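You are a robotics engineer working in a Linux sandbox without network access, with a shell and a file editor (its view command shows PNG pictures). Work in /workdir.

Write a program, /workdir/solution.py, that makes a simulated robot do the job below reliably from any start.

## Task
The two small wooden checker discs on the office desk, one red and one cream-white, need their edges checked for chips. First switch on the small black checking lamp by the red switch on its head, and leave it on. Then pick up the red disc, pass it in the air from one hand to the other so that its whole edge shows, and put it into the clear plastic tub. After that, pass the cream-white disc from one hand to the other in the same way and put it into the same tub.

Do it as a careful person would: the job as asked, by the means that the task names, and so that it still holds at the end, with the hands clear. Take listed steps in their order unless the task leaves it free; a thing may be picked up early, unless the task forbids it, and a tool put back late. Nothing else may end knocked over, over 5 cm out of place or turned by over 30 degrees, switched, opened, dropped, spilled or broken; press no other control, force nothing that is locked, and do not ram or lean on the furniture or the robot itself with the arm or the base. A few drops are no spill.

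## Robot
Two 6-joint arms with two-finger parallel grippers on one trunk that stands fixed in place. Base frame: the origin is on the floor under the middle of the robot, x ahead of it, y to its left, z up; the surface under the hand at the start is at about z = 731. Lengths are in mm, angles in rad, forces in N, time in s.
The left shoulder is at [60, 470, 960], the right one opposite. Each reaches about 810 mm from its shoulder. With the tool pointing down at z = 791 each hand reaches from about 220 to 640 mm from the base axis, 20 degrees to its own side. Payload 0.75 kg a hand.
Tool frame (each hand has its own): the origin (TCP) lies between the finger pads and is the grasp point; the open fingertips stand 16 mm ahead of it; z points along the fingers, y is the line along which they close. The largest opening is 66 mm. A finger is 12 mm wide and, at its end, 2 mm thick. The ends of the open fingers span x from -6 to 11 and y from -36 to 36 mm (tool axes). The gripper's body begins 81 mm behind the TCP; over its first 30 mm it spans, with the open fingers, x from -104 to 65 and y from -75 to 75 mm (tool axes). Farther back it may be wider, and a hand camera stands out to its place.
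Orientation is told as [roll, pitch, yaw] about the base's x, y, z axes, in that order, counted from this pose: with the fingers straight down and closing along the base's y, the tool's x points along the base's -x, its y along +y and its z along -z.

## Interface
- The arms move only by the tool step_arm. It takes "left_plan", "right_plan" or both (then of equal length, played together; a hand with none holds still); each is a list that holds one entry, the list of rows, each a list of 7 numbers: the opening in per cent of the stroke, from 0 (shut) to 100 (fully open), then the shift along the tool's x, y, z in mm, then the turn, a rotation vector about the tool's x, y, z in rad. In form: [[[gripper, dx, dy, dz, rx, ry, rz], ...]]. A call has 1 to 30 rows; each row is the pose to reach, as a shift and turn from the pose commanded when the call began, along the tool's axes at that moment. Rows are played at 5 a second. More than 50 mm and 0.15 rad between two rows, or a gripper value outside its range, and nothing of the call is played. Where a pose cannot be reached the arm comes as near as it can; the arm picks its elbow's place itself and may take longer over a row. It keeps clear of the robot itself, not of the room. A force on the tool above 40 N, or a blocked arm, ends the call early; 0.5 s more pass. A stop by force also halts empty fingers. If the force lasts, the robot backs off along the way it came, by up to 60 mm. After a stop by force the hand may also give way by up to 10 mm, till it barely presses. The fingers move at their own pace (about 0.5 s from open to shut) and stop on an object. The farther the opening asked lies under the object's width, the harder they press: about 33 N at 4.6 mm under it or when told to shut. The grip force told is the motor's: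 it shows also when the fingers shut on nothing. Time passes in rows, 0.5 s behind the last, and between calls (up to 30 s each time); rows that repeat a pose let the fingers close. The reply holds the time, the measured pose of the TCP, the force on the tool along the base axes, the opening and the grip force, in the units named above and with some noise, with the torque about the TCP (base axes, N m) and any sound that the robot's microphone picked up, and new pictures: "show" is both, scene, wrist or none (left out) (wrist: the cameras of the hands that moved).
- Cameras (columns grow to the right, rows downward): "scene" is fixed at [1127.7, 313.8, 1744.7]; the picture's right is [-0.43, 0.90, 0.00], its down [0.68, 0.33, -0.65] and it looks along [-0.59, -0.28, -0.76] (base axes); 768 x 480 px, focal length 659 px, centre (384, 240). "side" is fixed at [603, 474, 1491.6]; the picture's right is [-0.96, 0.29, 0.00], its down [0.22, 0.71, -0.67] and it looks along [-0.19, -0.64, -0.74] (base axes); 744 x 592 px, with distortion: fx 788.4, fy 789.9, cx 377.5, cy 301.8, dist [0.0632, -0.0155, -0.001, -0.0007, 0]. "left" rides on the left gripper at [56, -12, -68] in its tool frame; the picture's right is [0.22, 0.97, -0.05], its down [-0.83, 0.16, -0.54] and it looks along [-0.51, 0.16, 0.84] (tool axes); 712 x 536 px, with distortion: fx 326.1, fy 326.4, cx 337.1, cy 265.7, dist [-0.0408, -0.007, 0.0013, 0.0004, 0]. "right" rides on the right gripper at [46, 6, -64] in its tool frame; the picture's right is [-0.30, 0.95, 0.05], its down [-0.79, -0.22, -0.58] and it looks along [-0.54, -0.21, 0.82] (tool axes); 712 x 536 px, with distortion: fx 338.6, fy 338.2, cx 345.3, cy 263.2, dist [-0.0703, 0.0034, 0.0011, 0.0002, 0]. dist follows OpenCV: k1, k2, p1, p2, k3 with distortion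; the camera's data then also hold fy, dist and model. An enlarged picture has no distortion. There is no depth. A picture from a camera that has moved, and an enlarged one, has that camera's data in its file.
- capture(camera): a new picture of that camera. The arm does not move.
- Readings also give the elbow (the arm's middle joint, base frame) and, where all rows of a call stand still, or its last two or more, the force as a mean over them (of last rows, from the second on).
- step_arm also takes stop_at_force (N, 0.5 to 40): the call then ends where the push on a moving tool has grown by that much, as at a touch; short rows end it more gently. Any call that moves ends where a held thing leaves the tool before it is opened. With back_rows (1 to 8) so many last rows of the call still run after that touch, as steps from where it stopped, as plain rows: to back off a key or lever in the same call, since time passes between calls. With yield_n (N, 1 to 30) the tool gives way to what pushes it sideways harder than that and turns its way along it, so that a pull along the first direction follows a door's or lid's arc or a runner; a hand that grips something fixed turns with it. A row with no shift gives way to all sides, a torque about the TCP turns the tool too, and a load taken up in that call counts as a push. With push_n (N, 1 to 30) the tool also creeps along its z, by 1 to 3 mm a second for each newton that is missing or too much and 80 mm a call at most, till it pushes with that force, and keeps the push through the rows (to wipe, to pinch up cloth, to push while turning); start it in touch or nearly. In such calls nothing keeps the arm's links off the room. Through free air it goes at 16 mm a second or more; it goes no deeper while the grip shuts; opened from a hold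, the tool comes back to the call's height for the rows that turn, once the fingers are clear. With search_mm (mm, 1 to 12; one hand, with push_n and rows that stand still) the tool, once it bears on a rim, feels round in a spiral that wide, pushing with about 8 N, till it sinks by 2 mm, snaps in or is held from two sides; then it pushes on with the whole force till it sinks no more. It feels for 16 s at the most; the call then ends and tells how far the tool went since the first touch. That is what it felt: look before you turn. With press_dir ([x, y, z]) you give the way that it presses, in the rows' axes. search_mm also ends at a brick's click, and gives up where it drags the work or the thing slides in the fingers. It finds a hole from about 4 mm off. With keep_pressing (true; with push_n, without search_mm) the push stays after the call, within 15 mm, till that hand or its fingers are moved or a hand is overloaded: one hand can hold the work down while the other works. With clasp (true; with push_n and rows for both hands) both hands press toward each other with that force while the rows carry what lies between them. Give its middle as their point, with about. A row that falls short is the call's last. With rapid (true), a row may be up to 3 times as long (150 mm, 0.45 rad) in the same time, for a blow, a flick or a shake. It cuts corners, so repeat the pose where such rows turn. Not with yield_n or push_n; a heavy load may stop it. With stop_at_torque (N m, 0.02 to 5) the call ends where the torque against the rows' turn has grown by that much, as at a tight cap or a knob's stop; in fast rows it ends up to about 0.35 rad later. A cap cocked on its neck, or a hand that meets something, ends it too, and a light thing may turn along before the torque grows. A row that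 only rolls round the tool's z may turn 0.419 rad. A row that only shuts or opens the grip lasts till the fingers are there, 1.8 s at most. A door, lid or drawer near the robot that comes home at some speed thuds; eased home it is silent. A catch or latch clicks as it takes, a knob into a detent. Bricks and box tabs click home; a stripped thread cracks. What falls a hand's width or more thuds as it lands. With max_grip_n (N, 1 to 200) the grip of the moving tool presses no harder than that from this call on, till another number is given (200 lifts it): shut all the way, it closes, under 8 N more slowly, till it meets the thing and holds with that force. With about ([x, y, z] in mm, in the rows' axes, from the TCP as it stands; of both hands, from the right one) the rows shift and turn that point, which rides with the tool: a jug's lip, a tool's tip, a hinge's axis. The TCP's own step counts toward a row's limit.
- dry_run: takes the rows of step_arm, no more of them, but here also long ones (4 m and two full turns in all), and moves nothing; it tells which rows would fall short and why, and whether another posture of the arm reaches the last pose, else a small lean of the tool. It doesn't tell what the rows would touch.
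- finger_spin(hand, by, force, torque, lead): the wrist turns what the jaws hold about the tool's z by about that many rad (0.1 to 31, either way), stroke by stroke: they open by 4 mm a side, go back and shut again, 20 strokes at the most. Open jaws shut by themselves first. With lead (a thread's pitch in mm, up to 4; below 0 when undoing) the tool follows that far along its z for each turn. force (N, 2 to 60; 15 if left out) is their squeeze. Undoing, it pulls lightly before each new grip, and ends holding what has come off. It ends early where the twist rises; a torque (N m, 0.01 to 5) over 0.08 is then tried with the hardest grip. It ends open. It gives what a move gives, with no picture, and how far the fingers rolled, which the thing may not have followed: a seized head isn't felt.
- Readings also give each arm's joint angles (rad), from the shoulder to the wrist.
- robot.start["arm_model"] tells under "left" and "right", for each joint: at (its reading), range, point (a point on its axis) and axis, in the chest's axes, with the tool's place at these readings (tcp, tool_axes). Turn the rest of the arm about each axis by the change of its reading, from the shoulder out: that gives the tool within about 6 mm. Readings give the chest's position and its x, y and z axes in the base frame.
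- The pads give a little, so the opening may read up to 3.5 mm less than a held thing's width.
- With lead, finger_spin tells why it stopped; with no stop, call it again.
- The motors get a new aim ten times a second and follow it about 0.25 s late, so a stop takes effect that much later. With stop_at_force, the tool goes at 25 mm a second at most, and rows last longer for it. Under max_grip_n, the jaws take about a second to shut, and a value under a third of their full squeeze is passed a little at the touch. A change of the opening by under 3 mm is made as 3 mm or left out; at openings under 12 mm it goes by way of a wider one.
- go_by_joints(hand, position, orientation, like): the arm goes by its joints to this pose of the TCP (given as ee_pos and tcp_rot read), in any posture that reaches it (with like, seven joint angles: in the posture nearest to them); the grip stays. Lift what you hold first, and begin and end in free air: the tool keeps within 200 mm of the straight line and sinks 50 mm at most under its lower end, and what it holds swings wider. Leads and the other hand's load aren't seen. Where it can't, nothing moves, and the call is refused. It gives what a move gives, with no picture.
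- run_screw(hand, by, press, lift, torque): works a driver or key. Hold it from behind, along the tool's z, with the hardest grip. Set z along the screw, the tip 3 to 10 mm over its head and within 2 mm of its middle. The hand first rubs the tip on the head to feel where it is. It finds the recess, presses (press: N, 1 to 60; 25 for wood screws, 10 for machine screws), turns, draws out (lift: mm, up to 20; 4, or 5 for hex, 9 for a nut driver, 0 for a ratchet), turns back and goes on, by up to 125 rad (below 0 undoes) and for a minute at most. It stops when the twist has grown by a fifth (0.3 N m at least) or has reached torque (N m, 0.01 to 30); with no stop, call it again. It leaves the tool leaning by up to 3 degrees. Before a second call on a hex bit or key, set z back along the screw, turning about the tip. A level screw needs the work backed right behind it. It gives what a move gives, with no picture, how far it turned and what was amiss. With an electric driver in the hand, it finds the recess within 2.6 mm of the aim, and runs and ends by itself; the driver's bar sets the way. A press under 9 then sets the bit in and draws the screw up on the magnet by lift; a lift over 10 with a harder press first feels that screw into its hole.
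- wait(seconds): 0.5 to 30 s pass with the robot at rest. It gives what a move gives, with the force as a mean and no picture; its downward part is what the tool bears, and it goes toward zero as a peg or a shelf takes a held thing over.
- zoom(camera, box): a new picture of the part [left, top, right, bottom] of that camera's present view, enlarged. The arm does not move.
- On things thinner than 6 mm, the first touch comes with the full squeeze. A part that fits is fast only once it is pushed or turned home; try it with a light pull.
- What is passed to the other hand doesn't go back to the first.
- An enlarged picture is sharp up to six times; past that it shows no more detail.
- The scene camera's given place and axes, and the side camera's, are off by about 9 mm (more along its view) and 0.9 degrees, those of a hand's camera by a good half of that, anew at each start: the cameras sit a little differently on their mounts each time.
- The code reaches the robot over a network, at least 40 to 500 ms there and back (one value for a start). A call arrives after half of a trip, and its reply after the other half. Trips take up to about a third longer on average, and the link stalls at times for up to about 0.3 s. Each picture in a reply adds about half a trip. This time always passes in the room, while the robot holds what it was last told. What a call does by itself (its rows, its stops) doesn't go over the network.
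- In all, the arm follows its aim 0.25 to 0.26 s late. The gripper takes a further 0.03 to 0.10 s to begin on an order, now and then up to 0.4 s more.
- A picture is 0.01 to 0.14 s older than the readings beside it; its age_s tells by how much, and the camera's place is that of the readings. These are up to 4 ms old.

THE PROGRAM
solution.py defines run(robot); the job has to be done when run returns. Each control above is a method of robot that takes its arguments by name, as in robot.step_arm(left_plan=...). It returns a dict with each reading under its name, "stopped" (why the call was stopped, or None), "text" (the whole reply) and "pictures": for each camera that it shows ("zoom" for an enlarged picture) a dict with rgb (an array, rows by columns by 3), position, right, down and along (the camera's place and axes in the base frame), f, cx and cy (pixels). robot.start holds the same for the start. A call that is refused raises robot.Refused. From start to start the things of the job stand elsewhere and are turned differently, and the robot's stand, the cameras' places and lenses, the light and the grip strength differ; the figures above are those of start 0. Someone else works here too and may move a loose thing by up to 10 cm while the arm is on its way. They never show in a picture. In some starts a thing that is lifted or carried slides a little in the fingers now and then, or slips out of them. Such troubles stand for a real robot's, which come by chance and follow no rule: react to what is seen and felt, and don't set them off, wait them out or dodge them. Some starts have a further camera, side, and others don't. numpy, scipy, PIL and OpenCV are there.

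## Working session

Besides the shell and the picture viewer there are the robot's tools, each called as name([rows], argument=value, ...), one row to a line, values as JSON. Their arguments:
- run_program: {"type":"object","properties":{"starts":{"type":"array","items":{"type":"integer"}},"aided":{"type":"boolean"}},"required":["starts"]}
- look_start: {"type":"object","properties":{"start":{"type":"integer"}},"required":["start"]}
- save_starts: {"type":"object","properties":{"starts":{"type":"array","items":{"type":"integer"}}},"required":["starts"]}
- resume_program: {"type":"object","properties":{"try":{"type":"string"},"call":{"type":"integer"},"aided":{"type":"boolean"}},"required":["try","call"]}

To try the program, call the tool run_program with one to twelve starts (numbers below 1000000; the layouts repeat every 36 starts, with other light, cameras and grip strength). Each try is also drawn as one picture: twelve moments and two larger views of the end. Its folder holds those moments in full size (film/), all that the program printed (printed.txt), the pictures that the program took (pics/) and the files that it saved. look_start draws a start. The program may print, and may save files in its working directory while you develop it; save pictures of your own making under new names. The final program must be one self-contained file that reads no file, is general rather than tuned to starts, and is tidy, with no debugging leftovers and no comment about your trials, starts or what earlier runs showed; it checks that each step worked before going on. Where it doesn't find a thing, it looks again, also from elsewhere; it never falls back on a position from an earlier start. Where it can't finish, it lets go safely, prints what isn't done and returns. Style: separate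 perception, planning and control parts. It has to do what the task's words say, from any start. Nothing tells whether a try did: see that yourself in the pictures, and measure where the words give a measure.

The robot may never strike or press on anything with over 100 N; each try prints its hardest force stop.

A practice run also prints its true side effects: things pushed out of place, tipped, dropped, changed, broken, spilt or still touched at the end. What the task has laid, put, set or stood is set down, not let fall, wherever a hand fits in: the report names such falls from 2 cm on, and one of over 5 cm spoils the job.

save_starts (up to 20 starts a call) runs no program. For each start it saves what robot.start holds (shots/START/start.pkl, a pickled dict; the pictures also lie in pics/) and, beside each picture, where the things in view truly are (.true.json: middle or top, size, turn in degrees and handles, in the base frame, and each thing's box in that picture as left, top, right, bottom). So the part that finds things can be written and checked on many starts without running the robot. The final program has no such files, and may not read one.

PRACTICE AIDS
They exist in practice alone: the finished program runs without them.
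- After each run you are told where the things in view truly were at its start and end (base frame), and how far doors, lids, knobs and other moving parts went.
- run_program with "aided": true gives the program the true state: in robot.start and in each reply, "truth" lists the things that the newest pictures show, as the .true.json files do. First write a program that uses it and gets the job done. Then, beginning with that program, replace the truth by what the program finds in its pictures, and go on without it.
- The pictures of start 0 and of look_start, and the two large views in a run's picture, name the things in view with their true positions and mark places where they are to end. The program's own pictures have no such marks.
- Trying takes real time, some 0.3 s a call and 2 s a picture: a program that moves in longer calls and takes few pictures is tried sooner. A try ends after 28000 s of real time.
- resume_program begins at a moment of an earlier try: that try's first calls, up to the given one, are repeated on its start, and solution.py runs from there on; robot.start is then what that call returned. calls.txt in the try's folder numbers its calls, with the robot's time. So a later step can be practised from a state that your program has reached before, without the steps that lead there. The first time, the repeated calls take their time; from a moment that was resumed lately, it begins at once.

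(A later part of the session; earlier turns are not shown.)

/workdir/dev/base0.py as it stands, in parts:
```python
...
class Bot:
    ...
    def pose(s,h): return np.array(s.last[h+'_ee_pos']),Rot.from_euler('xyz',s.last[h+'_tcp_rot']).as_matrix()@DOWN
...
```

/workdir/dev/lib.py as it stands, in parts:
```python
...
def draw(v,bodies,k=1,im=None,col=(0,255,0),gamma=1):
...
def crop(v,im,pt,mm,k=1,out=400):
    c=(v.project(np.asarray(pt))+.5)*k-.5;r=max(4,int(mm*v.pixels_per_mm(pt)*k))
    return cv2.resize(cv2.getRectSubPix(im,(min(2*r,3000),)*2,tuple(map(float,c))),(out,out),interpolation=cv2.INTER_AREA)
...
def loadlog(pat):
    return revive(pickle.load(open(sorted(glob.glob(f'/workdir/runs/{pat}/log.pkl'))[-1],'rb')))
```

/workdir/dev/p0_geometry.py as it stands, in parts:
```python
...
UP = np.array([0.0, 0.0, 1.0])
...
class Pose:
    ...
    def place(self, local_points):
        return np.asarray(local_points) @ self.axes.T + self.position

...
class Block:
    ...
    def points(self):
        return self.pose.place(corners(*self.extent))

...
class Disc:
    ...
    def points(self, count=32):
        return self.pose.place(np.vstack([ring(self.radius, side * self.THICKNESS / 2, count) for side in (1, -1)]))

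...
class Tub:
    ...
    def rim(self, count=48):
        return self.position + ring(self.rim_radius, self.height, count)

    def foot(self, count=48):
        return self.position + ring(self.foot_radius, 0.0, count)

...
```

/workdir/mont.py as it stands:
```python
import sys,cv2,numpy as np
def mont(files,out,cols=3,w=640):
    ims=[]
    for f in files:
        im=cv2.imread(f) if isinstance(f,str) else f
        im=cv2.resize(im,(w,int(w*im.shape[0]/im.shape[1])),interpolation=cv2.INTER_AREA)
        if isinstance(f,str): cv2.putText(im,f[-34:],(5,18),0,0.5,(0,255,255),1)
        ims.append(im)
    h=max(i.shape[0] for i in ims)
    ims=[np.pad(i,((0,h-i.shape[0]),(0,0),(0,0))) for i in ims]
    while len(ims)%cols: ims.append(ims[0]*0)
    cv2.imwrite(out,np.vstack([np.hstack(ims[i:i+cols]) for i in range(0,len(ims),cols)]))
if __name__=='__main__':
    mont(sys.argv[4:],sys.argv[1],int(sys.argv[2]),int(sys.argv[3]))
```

run_program(starts=[1,2,3,4,5,7], aided=true)

```text
start 1: the program ran to its end; ended at 302 s after 135 calls; force stops 0; side effects: none; picture: runs/011_start1/film.png
truly, at the start (base frame, mm): bill lamp switch middle [608.0, -39.0, 870.0], turned to -25.0 degrees (shut -25.0, open 25.0); checker middle [362.0, -94.0, 728.0], turned -168.0 degrees; clear deli tub middle [675.0, 269.0, 759.0], turned -61.0 degrees; checker middle [492.0, -175.0, 728.0], turned -35.0 degrees
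truly, at the end (base frame, mm): bill lamp switch middle [608.0, -39.0, 882.0], turned to 25.0 degrees (shut -25.0, open 25.0); checker middle [692.0, 265.0, 732.0], turned 30.0 degrees; clear deli tub middle [675.0, 269.0, 759.0], turned -61.0 degrees; checker middle [663.0, 279.0, 746.0], turned -24.0 degrees; spare knob middle [644.0, -518.0, 967.0], turned -175.0 degrees
truly, parts that move: bill lamp switch turns from -25 (shut) to 25 (open) degrees: -25 at the start, -25 to 25 on the way, 25 at the end; top office desk drawer slides from 0 (shut) to 525 (open) mm: 0 at the start, 0 to 0 on the way, 0 at the end; top second spares cabinet drawer slides from 0 (shut) to 125 (open) mm: 0 at the start, 0 to 0 on the way, 0 at the end; second second spares cabinet drawer slides from 0 (shut) to 125 (open) mm: 0 at the start, 0 to 0 on the way, 0 at the end; top left spares cabinet drawer slides from 0 (shut) to 125 (open) mm: 0 at the start, 0 to 0 on the way, 0 at the end; top third spares cabinet drawer slides from 0 (shut) to 125 (open) mm: 0 at the start, 0 to 0 on the way, 0 at the end; second left spares cabinet drawer slides from 0 (shut) to 125 (open) mm: 0 at the start, 0 to 0 on the way, 0 at the end; second third spares cabinet drawer slides from 0 (shut) to 125 (open) mm: 0 at the start, 0 to 0 on the way, 0 at the end
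calls 135 clock 301.8

start 2: the program ran to its end; ended at 327 s after 131 calls; force stops 0; side effects: none; picture: runs/011_start2/film.png
truly, at the start (base frame, mm): bill lamp switch middle [525.0, 324.0, 883.0], turned to -25.0 degrees (shut -25.0, open 25.0); checker middle [481.0, 32.0, 741.0], turned 35.0 degrees; clear deli tub middle [420.0, 625.0, 771.0], turned -172.0 degrees; checker middle [463.0, 127.0, 741.0], turned -82.0 degrees; desk phone zero key middle [585.0, 615.0, 775.0], slid to -0.0 (shut 0.0, open 2.0); desk phone nine key middle [605.0, 595.0, 780.0], slid to -0.0 (shut 0.0, open 2.0)
truly, at the end (base frame, mm): bill lamp switch middle [525.0, 324.0, 894.0], turned to 25.0 degrees (shut -25.0, open 25.0); checker middle [443.0, 626.0, 745.0], turned 162.0 degrees; clear deli tub middle [421.0, 625.0, 771.0], turned -172.0 degrees; checker middle [414.0, 624.0, 755.0], turned 179.0 degrees
truly, parts that move: bill lamp switch turns from -25 (shut) to 25 (open) degrees: -25 at the start, -25 to 25 on the way, 25 at the end; desk phone zero key slides from 0 (shut) to 2 (open) mm: -0 at the start, -0 to -0 on the way, -0 at the end; desk phone nine key slides from 0 (shut) to 2 (open) mm: -0 at the start, -0 to -0 on the way, -0 at the end; top office desk drawer slides from 0 (shut) to 525 (open) mm: 0 at the start, 0 to 0 on the way, 0 at the end; top right spares cabinet drawer slides from 0 (shut) to 125 (open) mm: 0 at the start, 0 to 0 on the way, 0 at the end; second right spares cabinet drawer slides from 0 (shut) to 125 (open) mm: 0 at the start, 0 to 0 on the way, 0 at the end; top third spares cabinet drawer slides from 0 (shut) to 125 (open) mm: 0 at the start, 0 to 0 on the way, 0 at the end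; second third spares cabinet drawer slides from 0 (shut) to 125 (open) mm: 0 at the start, 0 to 0 on the way, 0 at the end
calls 131 clock 326.8

start 3: the program ran to its end; ended at 299 s after 134 calls; force stops 0; side effects: none; picture: runs/011_start3/film.png
truly, at the start (base frame, mm): bill lamp switch middle [530.0, -141.0, 876.0], turned to -25.0 degrees (shut -25.0, open 25.0); checker middle [314.0, -346.0, 734.0], turned -112.0 degrees; clear deli tub middle [535.0, 42.0, 764.0], turned -143.0 degrees; checker middle [396.0, -132.0, 734.0], turned 150.0 degrees; spare knob middle [549.0, -603.0, 973.0], turned -172.0 degrees; top second spares cabinet drawer middle [634.0, -584.0, 978.0], slid to 0.0 (shut 0.0, open 125.0); top third spares cabinet drawer middle [563.0, -650.0, 978.0], slid to 0.0 (shut 0.0, open 125.0); hose fitting middle [666.0, -512.0, 902.0], turned -76.0 degrees; star nozzle middle [595.0, -556.0, 823.0], turned -80.0 degrees; second second spares cabinet drawer middle [634.0, -584.0, 905.0], slid to 0.0 (shut 0.0, open 125.0); second third spares cabinet drawer middle [563.0, -650.0, 905.0], slid to 0.0 (shut 0.0, open 125.0); top left spares cabinet drawer middle [706.0, -519.0, 978.0], slid to 0.0 (shut 0.0, open 125.0); top right spares cabinet drawer middle [491.0, -715.0, 978.0], slid to 0.0 (shut 0.0, open 125.0); rubber foot middle [477.0, -700.0, 896.0], turned -107.0 degrees; second left spares cabinet drawer middle [706.0, -519.0, 905.0], slid to 0.0 (shut 0.0, open 125.0); hose fitting middle [707.0, -521.0, 902.0], turned -80.0 degrees
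truly, at the end (base frame, mm): bill lamp switch middle [530.0, -141.0, 888.0], turned to 25.0 degrees (shut -25.0, open 25.0); checker middle [541.0, 31.0, 738.0], turned -128.0 degrees; clear deli tub middle [535.0, 42.0, 764.0], turned -143.0 degrees; checker middle [519.0, 55.0, 751.0], turned -53.0 degrees; spare knob middle [549.0, -603.0, 973.0], turned -172.0 degrees; top right spares cabinet drawer middle [491.0, -715.0, 978.0], slid to 0.0 (shut 0.0, open 125.0); rubber foot middle [477.0, -700.0, 896.0], turned -107.0 degrees; top third spares cabinet drawer middle [563.0, -650.0, 978.0], slid to 0.0 (shut 0.0, open 125.0); spare knob middle [564.0, -652.0, 973.0], turned -105.0 degrees; second right spares cabinet drawer middle [491.0, -715.0, 905.0], slid to 0.0 (shut 0.0, open 125.0); second third spares cabinet drawer middle [563.0, -650.0, 905.0], slid to 0.0 (shut 0.0, open 125.0); top second spares cabinet drawer middle [634.0, -584.0, 978.0], slid to 0.0 (shut 0.0, open 125.0); top office desk drawer middle [327.0, -386.0, 599.0], slid to 0.0 (shut 0.0, open 525.0); star nozzle middle [595.0, -556.0, 823.0], turned -80.0 degrees
truly, parts that move: bill lamp switch turns from -25 (shut) to 25 (open) degrees: -25 at the start, -25 to 25 on the way, 25 at the end; top second spares cabinet drawer slides from 0 (shut) to 125 (open) mm: 0 at the start, 0 to 0 on the way, 0 at the end; top third spares cabinet drawer slides from 0 (shut) to 125 (open) mm: 0 at the start, 0 to 0 on the way, 0 at the end; second second spares cabinet drawer slides from 0 (shut) to 125 (open) mm: 0 at the start, 0 to 0 on the way, 0 at the end; second third spares cabinet drawer slides from 0 (shut) to 125 (open) mm: 0 at the start, 0 to 0 on the way, 0 at the end; top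 left spares cabinet drawer slides from 0 (shut) to 125 (open) mm: 0 at the start, 0 to 0 on the way, 0 at the end; top right spares cabinet drawer slides from 0 (shut) to 125 (open) mm: 0 at the start, 0 to 0 on the way, 0 at the end; second left spares cabinet drawer slides from 0 (shut) to 125 (open) mm: 0 at the start, 0 to 0 on the way, 0 at the end
calls 134 clock 299.0

start 4: the program ran to its end; ended at 308 s after 134 calls; force stops 0; side effects: none; picture: runs/011_start4/film.png
truly, at the start (base frame, mm): bill lamp switch middle [621.0, 36.0, 883.0], turned to -25.0 degrees (shut -25.0, open 25.0); checker middle [315.0, -79.0, 741.0], turned 99.0 degrees; clear deli tub middle [618.0, 270.0, 772.0], turned 44.0 degrees; checker middle [541.0, -79.0, 741.0], turned 168.0 degrees
truly, at the end (base frame, mm): bill lamp switch middle [621.0, 36.0, 895.0], turned to 25.0 degrees (shut -25.0, open 25.0); checker middle [638.0, 257.0, 745.0], turned -148.0 degrees; clear deli tub middle [618.0, 270.0, 772.0], turned 44.0 degrees; checker middle [616.0, 277.0, 756.0], turned -40.0 degrees
truly, parts that move: bill lamp switch turns from -25 (shut) to 25 (open) degrees: -25 at the start, -25 to 25 on the way, 25 at the end; top office desk drawer slides from 0 (shut) to 525 (open) mm: 0 at the start, 0 to 0 on the way, 0 at the end; top second spares cabinet drawer slides from 0 (shut) to 125 (open) mm: 0 at the start, 0 to 0 on the way, 0 at the end; top third spares cabinet drawer slides from 0 (shut) to 125 (open) mm: 0 at the start, 0 to 0 on the way, 0 at the end; second second spares cabinet drawer slides from 0 (shut) to 125 (open) mm: 0 at the start, 0 to 0 on the way, 0 at the end; second third spares cabinet drawer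 slides from 0 (shut) to 125 (open) mm: 0 at the start, 0 to 0 on the way, 0 at the end; top left spares cabinet drawer slides from 0 (shut) to 125 (open) mm: 0 at the start, 0 to 0 on the way, 0 at the end; third second spares cabinet drawer slides from 0 (shut) to 125 (open) mm: 0 at the start, 0 to 0 on the way, 0 at the end
calls 134 clock 308.1

start 5: the program ran to its end; ended at 279 s after 134 calls; force stops 1, the hardest at 40 N; side effects: none; picture: runs/011_start5/film.png
truly, at the start (base frame, mm): bill lamp switch middle [602.0, -98.0, 878.0], turned to -25.0 degrees (shut -25.0, open 25.0); checker middle [294.0, -341.0, 737.0], turned 25.0 degrees; clear deli tub middle [744.0, 235.0, 767.0], turned -65.0 degrees; checker middle [490.0, -145.0, 737.0], turned -83.0 degrees; top office desk drawer middle [408.0, -350.0, 601.0], slid to 0.0 (shut 0.0, open 525.0)
truly, at the end (base frame, mm): bill lamp switch middle [602.0, -98.0, 890.0], turned to 25.0 degrees (shut -25.0, open 25.0); checker middle [730.0, 218.0, 741.0], turned -137.0 degrees; clear deli tub middle [743.0, 235.0, 767.0], turned -65.0 degrees; checker middle [721.0, 248.0, 741.0], turned -81.0 degrees
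truly, parts that move: bill lamp switch turns from -25 (shut) to 25 (open) degrees: -25 at the start, -25 to 25 on the way, 25 at the end; top office desk drawer slides from 0 (shut) to 525 (open) mm: 0 at the start, 0 to 0 on the way, 0 at the end; top second spares cabinet drawer slides from 0 (shut) to 125 (open) mm: 0 at the start, 0 to 0 on the way, 0 at the end; top third spares cabinet drawer slides from 0 (shut) to 125 (open) mm: 0 at the start, 0 to 0 on the way, 0 at the end; second second spares cabinet drawer slides from 0 (shut) to 125 (open) mm: 0 at the start, 0 to 0 on the way, 0 at the end; second third spares cabinet drawer slides from 0 (shut) to 125 (open) mm: 0 at the start, 0 to 0 on the way, 0 at the end; top left spares cabinet drawer slides from 0 (shut) to 125 (open) mm: 0 at the start, 0 to 0 on the way, 0 at the end; top right spares cabinet drawer slides from 0 (shut) to 125 (open) mm: 0 at the start, 0 to 0 on the way, 0 at the end
calls 134 clock 278.8

start 7: the program ran to its end; ended at 317 s after 137 calls; force stops 0; side effects: none; picture: runs/011_start7/film.png
truly, at the start (base frame, mm): bill lamp switch middle [622.0, -51.0, 876.0], turned to -25.0 degrees (shut -25.0, open 25.0); checker middle [508.0, -240.0, 735.0], turned -127.0 degrees; clear deli tub middle [699.0, 264.0, 763.0], turned -140.0 degrees; checker middle [572.0, -87.0, 735.0], turned 168.0 degrees
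truly, at the end (base frame, mm): bill lamp switch middle [622.0, -51.0, 888.0], turned to 25.0 degrees (shut -25.0, open 25.0); checker middle [709.0, 268.0, 738.0], turned -40.0 degrees; clear deli tub middle [695.0, 268.0, 763.0], turned -139.0 degrees; checker middle [677.0, 262.0, 750.0], turned -9.0 degrees
truly, parts that move: bill lamp switch turns from -25 (shut) to 25 (open) degrees: -25 at the start, -25 to 25 on the way, 25 at the end; top office desk drawer slides from 0 (shut) to 525 (open) mm: 0 at the start, 0 to 0 on the way, 0 at the end; second second spares cabinet drawer slides from 0 (shut) to 125 (open) mm: 0 at the start, 0 to 0 on the way, 0 at the end; top second spares cabinet drawer slides from 0 (shut) to 125 (open) mm: 0 at the start, 0 to 0 on the way, 0 at the end; second left spares cabinet drawer slides from 0 (shut) to 125 (open) mm: 0 at the start, 0 to 0 on the way, 0 at the end; top left spares cabinet drawer slides from 0 (shut) to 125 (open) mm: 0 at the start, 0 to 0 on the way, 0 at the end; third second spares cabinet drawer slides from 0 (shut) to 125 (open) mm: 0 at the start, 0 to 0 on the way, 0 at the end; second third spares cabinet drawer slides from 0 (shut) to 125 (open) mm: 0 at the start, 0 to 0 on the way, 0 at the end
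calls 137 clock 316.9
```

```bash
cd /workdir; grep -B3 -A2 '!!' runs/011_start5/notes.txt | sed 's/dq\[[^]]*\]//; s/  */ /g' | cut -c1-140; for s in 1 2 3 4 5 7; do echo "== $s $(grep -o "{'left.*" runs/011_start$s/notes.txt) $(grep -oE 'fit_[a-z_]* [0-9.]*' runs/011_start$s/notes.txt | sed 's/fit_//; s/_disc//' | awk '{if($1!=p)printf " %s",$1; p=$1; printf " %d",$2*100}')"; done
cat > dev/t8.py <<'EOF'
exec(open('dev/lib.py').read())
ims=[]
for s in(1,2,3,4,5,7):
    L=loadlog(f'011_start{s}');E=[e for e in L if e[0]=='fit_tub']
    for e in [E[1],E[4]]:
        v=e[2][0][0];t=e[4].thing;ims.append(draw(v,[t.rim(),np.vstack([t.rim(),t.foot()])]))
    for e in E[-2:]:
        v=e[2][0][0];ims.append(crop(v,draw(v,[],2),e[4].thing.position+30*UP,70,2,250))
mont(ims,'/tmp/a.png',8,250)
EOF
python3 dev/t8.py
```

```text
 76 168.8 follow left miss 1.2 d[-0.6 -0.3 0.9] tip[732. 244. 47.9] F[-35 11 3]
 76 168.8 settle left miss 1.2 d[-0.6 -0.3 0.9] tip[732. 244. 47.9] F[-35 11 3]
 78 171.1 set_opening left 17.1 -> 17.4
 79 172.4 !! stopped in row 4 (left hand): the force on the tool passed its limit at 40 N (the readings are from after the stop); the comman
 80 176.6 follow left miss 11.0 d[ 1.6 -0.8 10.9] tip[698.7 257.4 116.2] F[28 -9 -3]
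 81 178.6 follow left miss 9.6 d[ 1.8 -0.2 9.5] tip[626.7 331.3 201.9] F[-1 0 -9]
== 1 {'left': 925, 'right': 924} desk 725.6  lamp 95 lying 100 99 tub 99 lamp 100 89 held 100 92 91 91 tub 96 100 99 held 79 73 69 86 tub 96 100 100
== 2 {'left': 717, 'right': 692} desk 734.4  lamp 99 lying 100 99 tub 100 lamp 100 83 held 92 93 88 97 tub 100 100 100 held 83 74 70 96 tub 100 100 100
== 3 {'left': 332, 'right': 444} desk 727.0  lamp 97 lying 90 96 tub 100 lamp 89 83 held 96 99 99 97 tub 100 100 100 held 86 85 80 88 tub 95 100 100
== 4 {'left': 846, 'right': 841} desk 736.9  lamp 98 lying 100 99 tub 100 lamp 94 82 held 99 96 90 91 tub 100 100 100 held 94 91 88 94 tub 100 100 100
== 5 {'left': 686, 'right': 670} desk 733.7  lamp 97 lying 70 97 tub 100 lamp 97 98 held 96 94 89 99 tub 100 100 100 held 85 78 82 72 tub 95 99 99
== 7 {'left': 470, 'right': 543} desk 731.1  lamp 97 lying 100 98 tub 99 lamp 92 92 held 93 91 85 93 tub 100 99 99 held 76 82 60 65 tub 99 100 100
```

View /tmp/a.png

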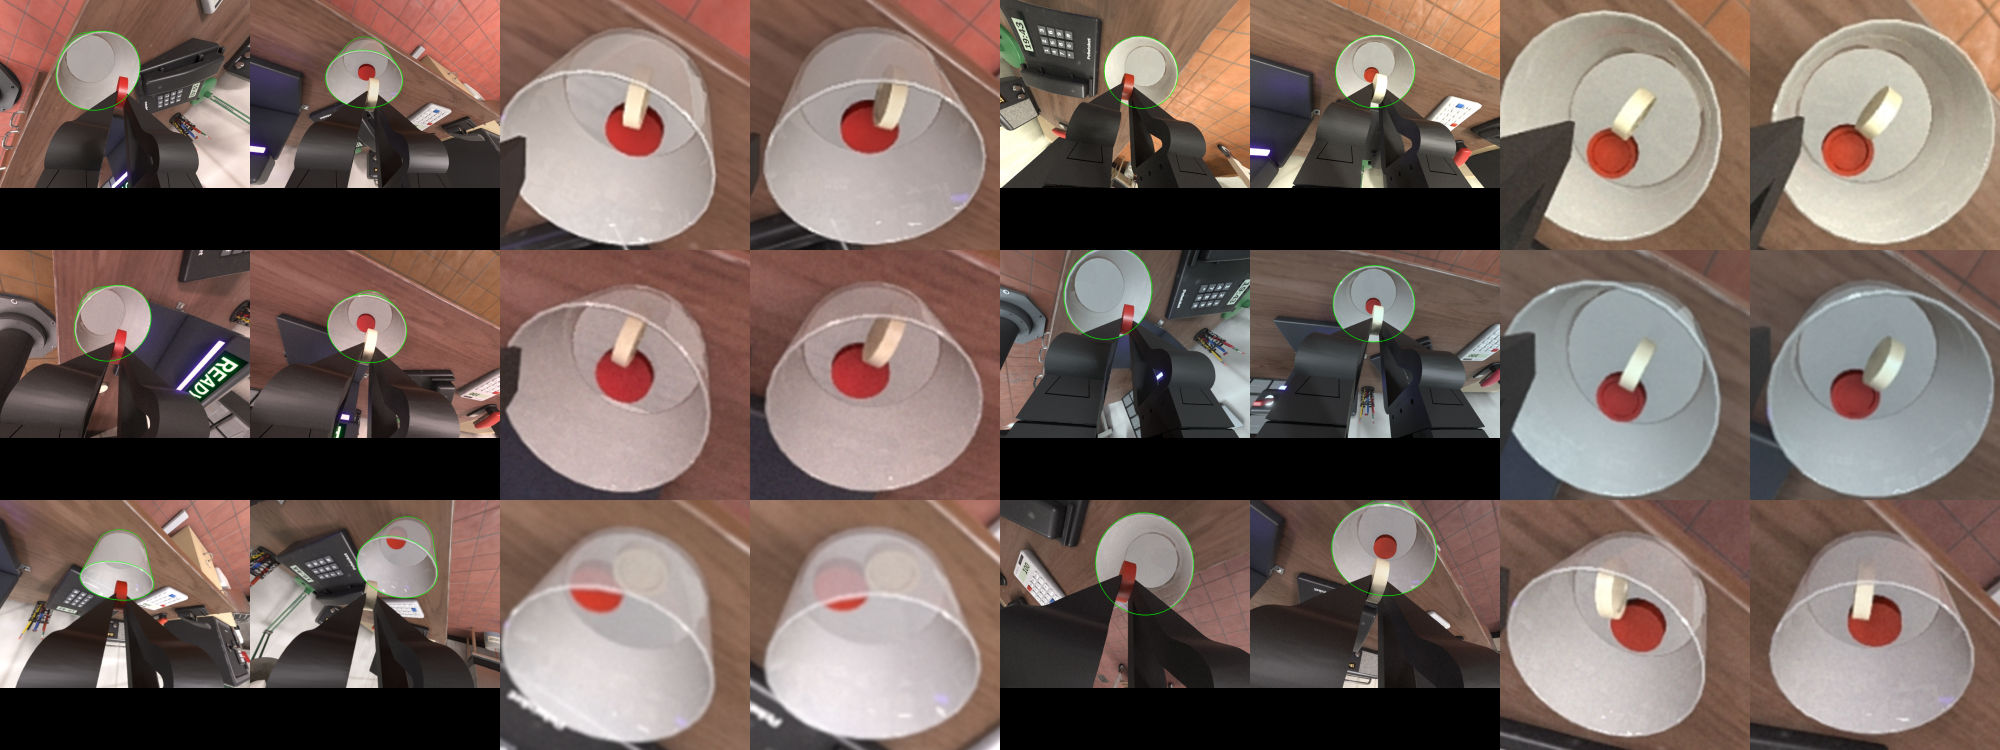

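```bash
cd /workdir && cat > dev/t8.py <<'EOF'
exec(open('dev/lib.py').read())
ims=[]
for s in(1,2,3,4,5,7):
    L=loadlog(f'011_start{s}');E=[e for e in L if e[0]=='fit_held_disc'];o=str(s)
    for e in E[4:]:
        vs,tool,load,occ=e[2];d=e[4].thing;o+=' %s %.0f'%(d.position.round(1),np.degrees(np.arcsin(d.pose.axes[0,2])))
        if s in(7,1):
            for v in vs:ims.append(crop(v,draw(v,[tool.place(d.points())],2),tool.place(d.position),28,2,250))
    print(o)
    o=[]
    for e in [e for e in L if e[0]=='fit_lamp'][1:]:
        for v in e[2][0]:
            c=v.rgb.astype(float);o.append(int(((c[...,2]>90)&(c[...,2]>1.7*c[...,1])&(c[...,2]>1.2*c[...,0])).sum()))
    print('   glow',o)
mont(ims,'/tmp/a.png',8,250)
EOF
python3 dev/t8.py
```

```text
1 [ 9.8 -0.9 12.9] -20 [10.9 -1.5 13.3] -29 [ 8.   1.6 15. ] -25 [ 5.2 -0.3 13. ] 1
   glow [0, 0, 2899, 3986]
2 [7.3 2.8 8.1] -46 [10.4  5.8  1.5] -48 [ 4.6 -0.1 13.7] -44 [ 9.5 -1.5  2.5] -3
   glow [0, 0, 2811, 3587]
3 [ 5.4  0.1 12.4] -32 [ 5.4 -0.5 11.8] -34 [ 6.2 -0.3  9.9] -36 [ 2.5  1.3 17.8] 2
   glow [0, 0, 1332, 5079]
4 [ 4.8 -0.3 14.4] -31 [ 5.2 -0.1 13.6] -32 [ 6.9 -0.1 11. ] -35 [ 3.1  0.  17.7] 1
   glow [0, 0, 4470, 8460]
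5 [ 4.3 -0.8 15.3] -28 [ 5.3 -0.3 13.7] -31 [ 5.7 -0.6 13.2] -31 [ 3.4 -0.  21.9] -0
   glow [0, 0, 3439, 4802]
7 [ 6.2  1.7 14.8] -36 [ 8.4  2.9 11.3] -40 [ 9.3 -0.4  6.2] -41 [ 5.9  2.9 15.7] 2
   glow [0, 0, 2851, 4577]
```

View /tmp/a.png

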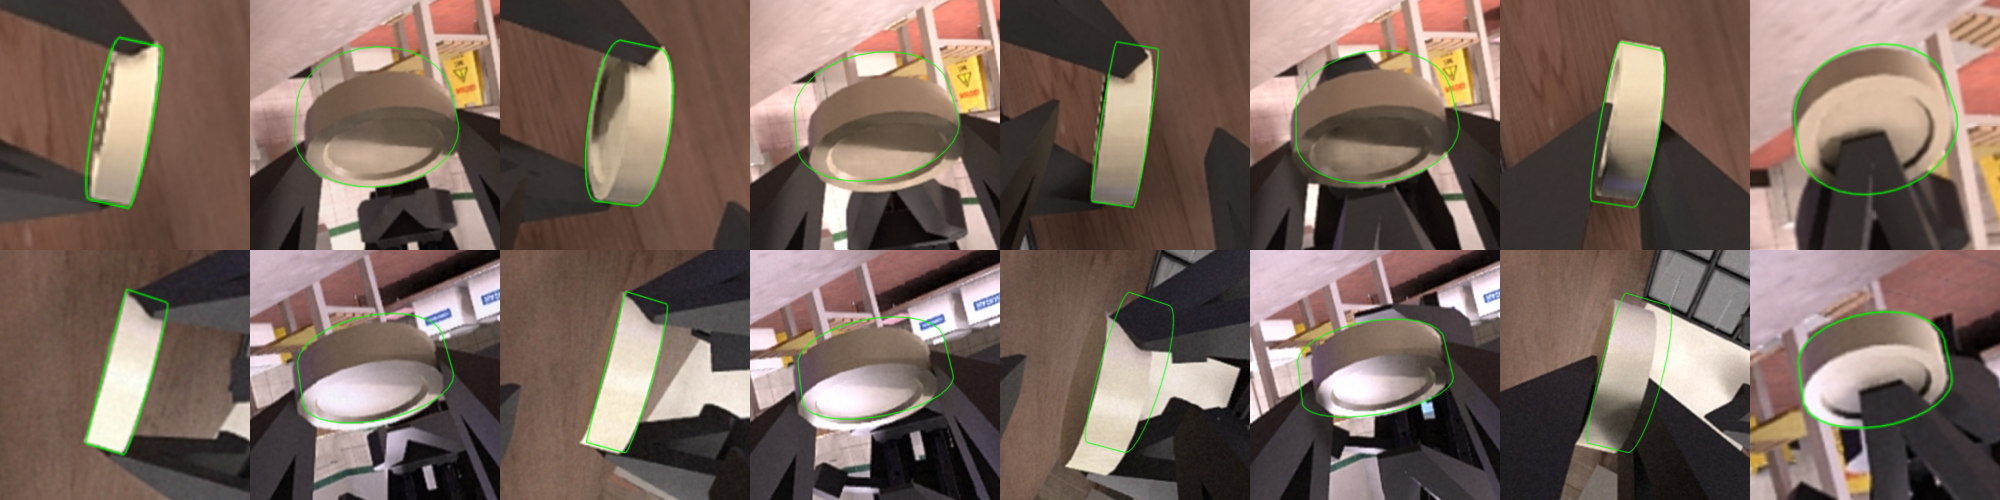

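```bash
cd /workdir && ls && ls dev runs && wc -l dev/p*.py dev/harness.py && cat build.sh && cat dev/p0_geometry.py
```

```text
build.sh
dev
mont.py
n.sh
pics
runs
shots
solution.py
start0
t1.py
tab.py
dev:
ba.py
base0.py
e1.py
e2.py
e3.py
e4.py
ed.py
fing.py
fitk.py
fitk2.py
harness.py
lag.py
lib.py
p0_geometry.py
p1_vision.py
p2_things.py
p3_planning.py
p4_control.py
p5_job.py
t5.py
t6.py
t7.py
t8.py
t9.py
v3.py
v4.py
x1.py

runs:
003_start0
004_start10
004_start13
004_start7
005_start0
006_start14
006_start19
006_start2
007_start0
008_start0
009_start0
010_start0
010_start13
010_start7
011_start1
011_start2
011_start3
011_start4
011_start5
011_start7
  350 dev/p0_geometry.py
  333 dev/p1_vision.py
  186 dev/p2_things.py
  307 dev/p3_planning.py
  253 dev/p4_control.py
  277 dev/p5_job.py
   90 dev/harness.py
 1796 total
#!/bin/bash
cd /workdir; cat dev/p[0-9]_*.py > solution.py
[ "$1" = final ] || cat dev/harness.py $1 >> solution.py
python3 -c "import solution"
"""Switch on the checking lamp, then pass each checker disc from hand to hand and put it into the tub.

The parts, in order: geometry, models, perception, planning, control and the job itself.
Lengths are in mm and angles in rad.
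"""
import itertools
from collections import namedtuple

import cv2
import numpy as np
from scipy.ndimage import map_coordinates
from scipy.optimize import differential_evolution
from scipy.spatial import ConvexHull
from scipy.spatial.distance import cdist
from scipy.spatial.transform import Rotation


class StepFailed(Exception):
    """A step of the job did not work."""


# ======================================================================================
# Geometry
# ======================================================================================

UP = np.array([0.0, 0.0, 1.0])


def unit(v):
    return v / (np.linalg.norm(v, axis=-1, keepdims=True) + 1e-12)


def heading(v):
    return np.arctan2(v[1], v[0])


def level(v):
    return np.array([v[0], v[1], 0.0])


def turn(rotation_vector):
    return cv2.Rodrigues(np.asarray(rotation_vector, float))[0]


def turn_vector(axes):
    return Rotation.from_matrix(axes).as_rotvec()


def about_y(angle):
    c, s = np.cos(angle), np.sin(angle)
    return np.array([[c, 0, s], [0, 1, 0], [-s, 0, c]])


def about_z(angle):
    c, s = np.cos(angle), np.sin(angle)
    return np.array([[c, -s, 0], [s, c, 0], [0, 0, 1]])


def ring(radius, z, count=32):
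    angles = np.arange(count) * 2 * np.pi / count
    return np.c_[radius * np.cos(angles), radius * np.sin(angles), np.full(count, z)]


def corners(x, y, z):
    return np.array(list(itertools.product(x, y, z)), float)


class Pose:
    """A position and the three axes (as columns) of a frame."""

    def __init__(self, position, axes=np.eye(3)):
        self.position = np.asarray(position, float)
        self.axes = axes

    def __matmul__(self, other):
        return Pose(self.place(other.position), self.axes @ other.axes)

    def inverse(self):
        return Pose(-self.position @ self.axes, self.axes.T)

    def place(self, local_points):
        return np.asarray(local_points) @ self.axes.T + self.position

    def local(self, points):
        return (np.asarray(points) - self.position) @ self.axes

    def shifted(self, shift):
        return Pose(self.position + shift, self.axes)

    def toward(self, other, share):
        """The pose that lies this share of the way to the other one."""
        axes = self.axes @ turn(share * turn_vector(self.axes.T @ other.axes))
        return Pose(self.position + share * (other.position - self.position), axes)


class Convex:
    """A convex body, as the planes that bound it."""

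    def __init__(self, points):
        planes = np.unique(ConvexHull(points).equations.round(6), axis=0)
        self.normals, self.offsets = planes[:, :3], planes[:, 3]

    def hides(self, eye, points):
        """Which of the points lie in or behind the body, seen from the eye."""
        outside = self.normals @ eye + self.offsets
        rate = (points - eye) @ self.normals.T + 1e-9
        crossing = -outside / rate
        enter = np.where(rate < 0, crossing, 0).max(axis=1)
        leave = np.where(rate > 0, crossing, 1).min(axis=1)
        return np.maximum(enter, 0) < np.minimum(leave, 1)


def box_distance(points, x, y, z):
    low, high = np.array([x, y, z], float).T
    beyond = np.maximum(low - points, points - high)
    return np.linalg.norm(np.maximum(beyond, 0), axis=-1) + np.minimum(beyond.max(axis=-1), 0)


class Block:
    """A box with these extents along the axes of a frame."""

    def __init__(self, x, y, z, pose=Pose(np.zeros(3))):
        self.extent, self.pose = (x, y, z), pose

    def points(self):
        return self.pose.place(corners(*self.extent))

    def distance(self, points):
        return box_distance(self.pose.local(points), *self.extent)


class Spheres:
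    """A body that a set of spheres covers."""

    def __init__(self, centres, radii):
        self.centres, self.radii = centres, radii

    def distance(self, points):
        return (cdist(points, self.centres) - self.radii).min(axis=1)


def robust_fit(residuals, guess, prior, spread, widths):
    """Least squares with a Gaussian prior; at each step, residuals beyond that width count less."""
    x = np.array(guess, float)
    spread = np.asarray(spread, float)
    for width in widths:
        r = residuals(x)
        slopes = np.array([(residuals(x + step) - r) * 1e3 for step in np.diag(spread * 1e-3)])
        weighted = slopes / (1 + (r / width) ** 2)
        x -= spread * np.linalg.solve(weighted @ slopes.T + np.eye(len(x)), weighted @ r + (x - prior) / spread)
    return x


# ======================================================================================
# Models of the robot and of the things
# ======================================================================================

HANDS = ("left", "right")
OTHER = {"left": "right", "right": "left"}
SHOULDER = {"left": np.array([59.9, 470.0, 960.0]), "right": np.array([59.9, -470.0, 960.0])}
MIRROR = {"left": np.array([-1, 1, 1, -1, 1, -1]), "right": np.ones(6)}
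UPPER_ARM = np.array([59.55, 0.0, 300.0])
FOREARM = 300.0
WRIST_TO_TCP = 199.8
STRAIGHT_ELBOW = np.arctan2(UPPER_ARM[0], UPPER_ARM[2])
JOINT_MIN = np.array([-2.9, -1.6, STRAIGHT_ELBOW + 0.22, -2.95, -1.75, -2.95])
JOINT_MAX = np.array([2.9, 1.19, 3.0, 2.95, 2.1, 2.95])
POINTING_DOWN = np.diag([-1.0, 1.0, -1.0])
FULL_GAP = 66.0
FINGERTIP = np.array([3.2, 0.0, 15.6])
TIP_HALF_WIDTH = 4.75
NOMINAL_DESK_Z = 731.0
TRUNK = Block((-250, 185), (-600, 600), (700, 835))


def arm_links(hand, joints):
    """Elbow, wrist and tool pose of the ideal arm."""
    q = joints * MIRROR[hand]
    waist = about_z(q[0])
    elbow = SHOULDER[hand] + waist @ about_y(q[1]) @ UPPER_ARM
    forearm = waist @ about_y(q[1] + q[2])
    wrist = elbow + forearm[:, 2] * FOREARM
    axes = forearm @ about_z(q[3]) @ about_y(q[4]) @ about_z(q[5])
    return elbow, wrist, Pose(wrist + axes[:, 2] * WRIST_TO_TCP, axes)


def ideal_tool(hand, joints):
    return arm_links(hand, joints)[2]


def ideal_joints(hand, tool):
    """The ideal arm's postures (elbow up, wrist either way) for a tool pose; none if out of reach."""
    wrist = tool.place([0, 0, -WRIST_TO_TCP]) - SHOULDER[hand]
    span, upper = np.linalg.norm(wrist), np.linalg.norm(UPPER_ARM)
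    if not 100 < span < upper + FOREARM:
        return []
    waist = heading(wrist)
    shoulder = (np.arctan2(np.hypot(wrist[0], wrist[1]), wrist[2]) - STRAIGHT_ELBOW
                - np.arccos((upper ** 2 + span ** 2 - FOREARM ** 2) / (2 * upper * span)))
    elbow = STRAIGHT_ELBOW + np.arccos((span ** 2 - upper ** 2 - FOREARM ** 2) / (2 * upper * FOREARM))
    m = (about_z(waist) @ about_y(shoulder + elbow)).T @ tool.axes
    bend = np.arccos(np.clip(m[2, 2], -1, 1))
    return [MIRROR[hand] * [waist, shoulder, elbow, np.arctan2(s * m[1, 2], s * m[0, 2]),
                            s * bend, np.arctan2(s * m[2, 1], -s * m[2, 0])] for s in (1, -1)]


def tool_axes(azimuth, tilt, roll=0.0):
    """Fingers tilted from straight down toward the azimuth; without roll the camera is underneath."""
    return about_z(azimuth) @ about_y(np.pi - tilt) @ about_z(roll)


def tool_with_tip_at(point, axes):
    return Pose(point - axes @ FINGERTIP, axes)


def finger_section(gap, side, depth):
    """A finger's corners at this depth behind its tip: inner and outer on the camera's side, then opposite."""
    near = FINGERTIP[0] + TIP_HALF_WIDTH + 0.2 * depth + 0.6 * np.clip(depth - 42, 0, 20)
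    far = FINGERTIP[0] - TIP_HALF_WIDTH - 0.362 * depth
    inner = gap / 2 - 0.3 + 0.099 * depth
    outer = gap / 2 + 2.2 + 0.437 * min(depth, 55)
    z = FINGERTIP[2] - depth
    return np.array([[x, side * y, z] for x in (near, far) for y in (inner, outer)])


def finger_bodies(tool, gap):
    return [Convex(tool.place(np.vstack([finger_section(gap, side, depth) for depth in depths])))
            for side in (1, -1) for depths in ((0, 42), (42, 62, 95))]


class Disc:
    """A checker; its frame lies in its middle, with z along its axis."""

    RADIUS = 16.3
    THICKNESS = 9.0

    def __init__(self, colour, pose, radius=RADIUS):
        self.colour, self.pose, self.radius = colour, pose, radius
        self.position = pose.position

    def at(self, pose):
        return Disc(self.colour, pose, self.radius)

    def points(self, count=32):
        return self.pose.place(np.vstack([ring(self.radius, side * self.THICKNESS / 2, count) for side in (1, -1)]))

    def distance(self, points):
        p = self.pose.local(points)
        flat = np.c_[np.hypot(p[:, 0], p[:, 1]), np.zeros(len(p)), p[:, 2]]
        return box_distance(flat, (-self.radius, self.radius), (-99, 99), (-self.THICKNESS / 2, self.THICKNESS / 2))


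class Tub:
    """The tub, a hollow cone; its position is the middle of its foot."""

    def __init__(self, position, scale=1.02):
        self.position, self.scale = np.asarray(position, float), scale
        self.rim_radius, self.foot_radius, self.height = 51.8 * scale, 42.0 * scale, 65.8 * scale
        self.floor_z = self.position[2] + 4.5

    def rim(self, count=48):
        return self.position + ring(self.rim_radius, self.height, count)

    def foot(self, count=48):
        return self.position + ring(self.foot_radius, 0.0, count)

    def contains(self, point):
        offset = point - self.position
        return np.hypot(offset[0], offset[1]) < self.foot_radius and offset[2] < self.height

    def distance(self, points):
        """Distance from the wall."""
        p = points - self.position
        section = np.c_[np.hypot(p[:, 0], p[:, 1]) - self.foot_radius + 1.5, p[:, 2]]
        wall = np.array([self.rim_radius - self.foot_radius, self.height])
        share = np.clip(section @ wall / (wall @ wall), 0, 1)
        return np.linalg.norm(section - share[:, None] * wall, axis=1) - 1.5


class Lamp:
    """The checking lamp; its frame lies in the switch's pivot, with x out of the head's face and z up."""

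    PIVOT_HEIGHT = 152.0
    BASE = ((-75, 92), (-164, 28), (-152, -133))
    BACK = ((-75, -55), (-164, 28), (-152, 0))
    HEAD = ((-75, 0), (-164, 28), (-24, 18))
    LEVER = ((5.0, 29.0), (-7.0, 7.0), (-3.5, 3.5))
    OFF, ON = np.radians(-25), np.radians(25)

    def __init__(self, pivot, facing, lever_angle=OFF):
        self.pose = Pose(pivot, about_z(facing))
        self.position, self.facing, self.lever_angle = self.pose.position, facing, lever_angle
        self.parts = [Block(*extent, self.pose) for extent in (self.BASE, self.BACK, self.HEAD)]
        self.lever = Block(*self.LEVER, self.pose @ Pose(np.zeros(3), about_y(-lever_angle)))

    def lever_points(self):
        """The lever's red part, a box with rounded edges."""
        box = corners(*self.LEVER)
        inward = 1.2 * np.sign(box.mean(axis=0) - box)
        return self.lever.pose.place(np.vstack([box + inward * (1 - axis) for axis in np.eye(3)]))

    def distance(self, points):
        return np.min([block.distance(points) for block in (*self.parts, self.lever)], axis=0)


class Desk:
    """The desk's top, without the spot where the fingers have to go down to it."""

    def __init__(self, z, spot=None):
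        self.z, self.spot = z, spot

    def distance(self, points):
        if self.spot is None:
            return points[:, 2] - self.z
        return np.where(np.linalg.norm((points - self.spot)[:, :2], axis=1) < 60, np.inf, points[:, 2] - self.z)


class ArmModel:
    """Where a tool and its camera truly are at given joint readings.

    The errors are the joints' offsets, a shift of the whole arm, and a shift and a turn of the camera on its mount.
    """

    SPREAD = np.r_[0.025, 0.01, 0.012, 0.04, 0.04, 0.045, 18, 10, 8, 5, 4, 6, 0.006, 0.006, 0.006]

    def __init__(self, hand, given_mount, errors=np.zeros(15)):
        self.hand, self.given_mount, self.errors = hand, given_mount, errors
        self.offsets, self.shift = errors[:6], errors[6:9]
        self.mount = Pose(given_mount.position + errors[9:12], turn(errors[12:]) @ given_mount.axes)

    def with_errors(self, errors):
        return ArmModel(self.hand, self.given_mount, errors)

    def links(self, joints):
        elbow, wrist, tool = arm_links(self.hand, joints + self.offsets)
        return elbow + self.shift, wrist + self.shift, tool.shifted(self.shift)

    def tool(self, joints):
        return self.links(joints)[2]

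    def camera(self, joints):
        return self.tool(joints) @ self.mount

    def joints(self, tool, near=np.zeros(6)):
        """The readings that put the tool there, nearest to the given ones; None if out of reach."""
        postures = [q - self.offsets for q in ideal_joints(self.hand, tool.shifted(-self.shift))]
        allowed = [q for q in postures if (q > JOINT_MIN).all() and (q < JOINT_MAX).all()]
        return min(allowed, key=lambda q: np.abs(q - near).sum(), default=None)
```

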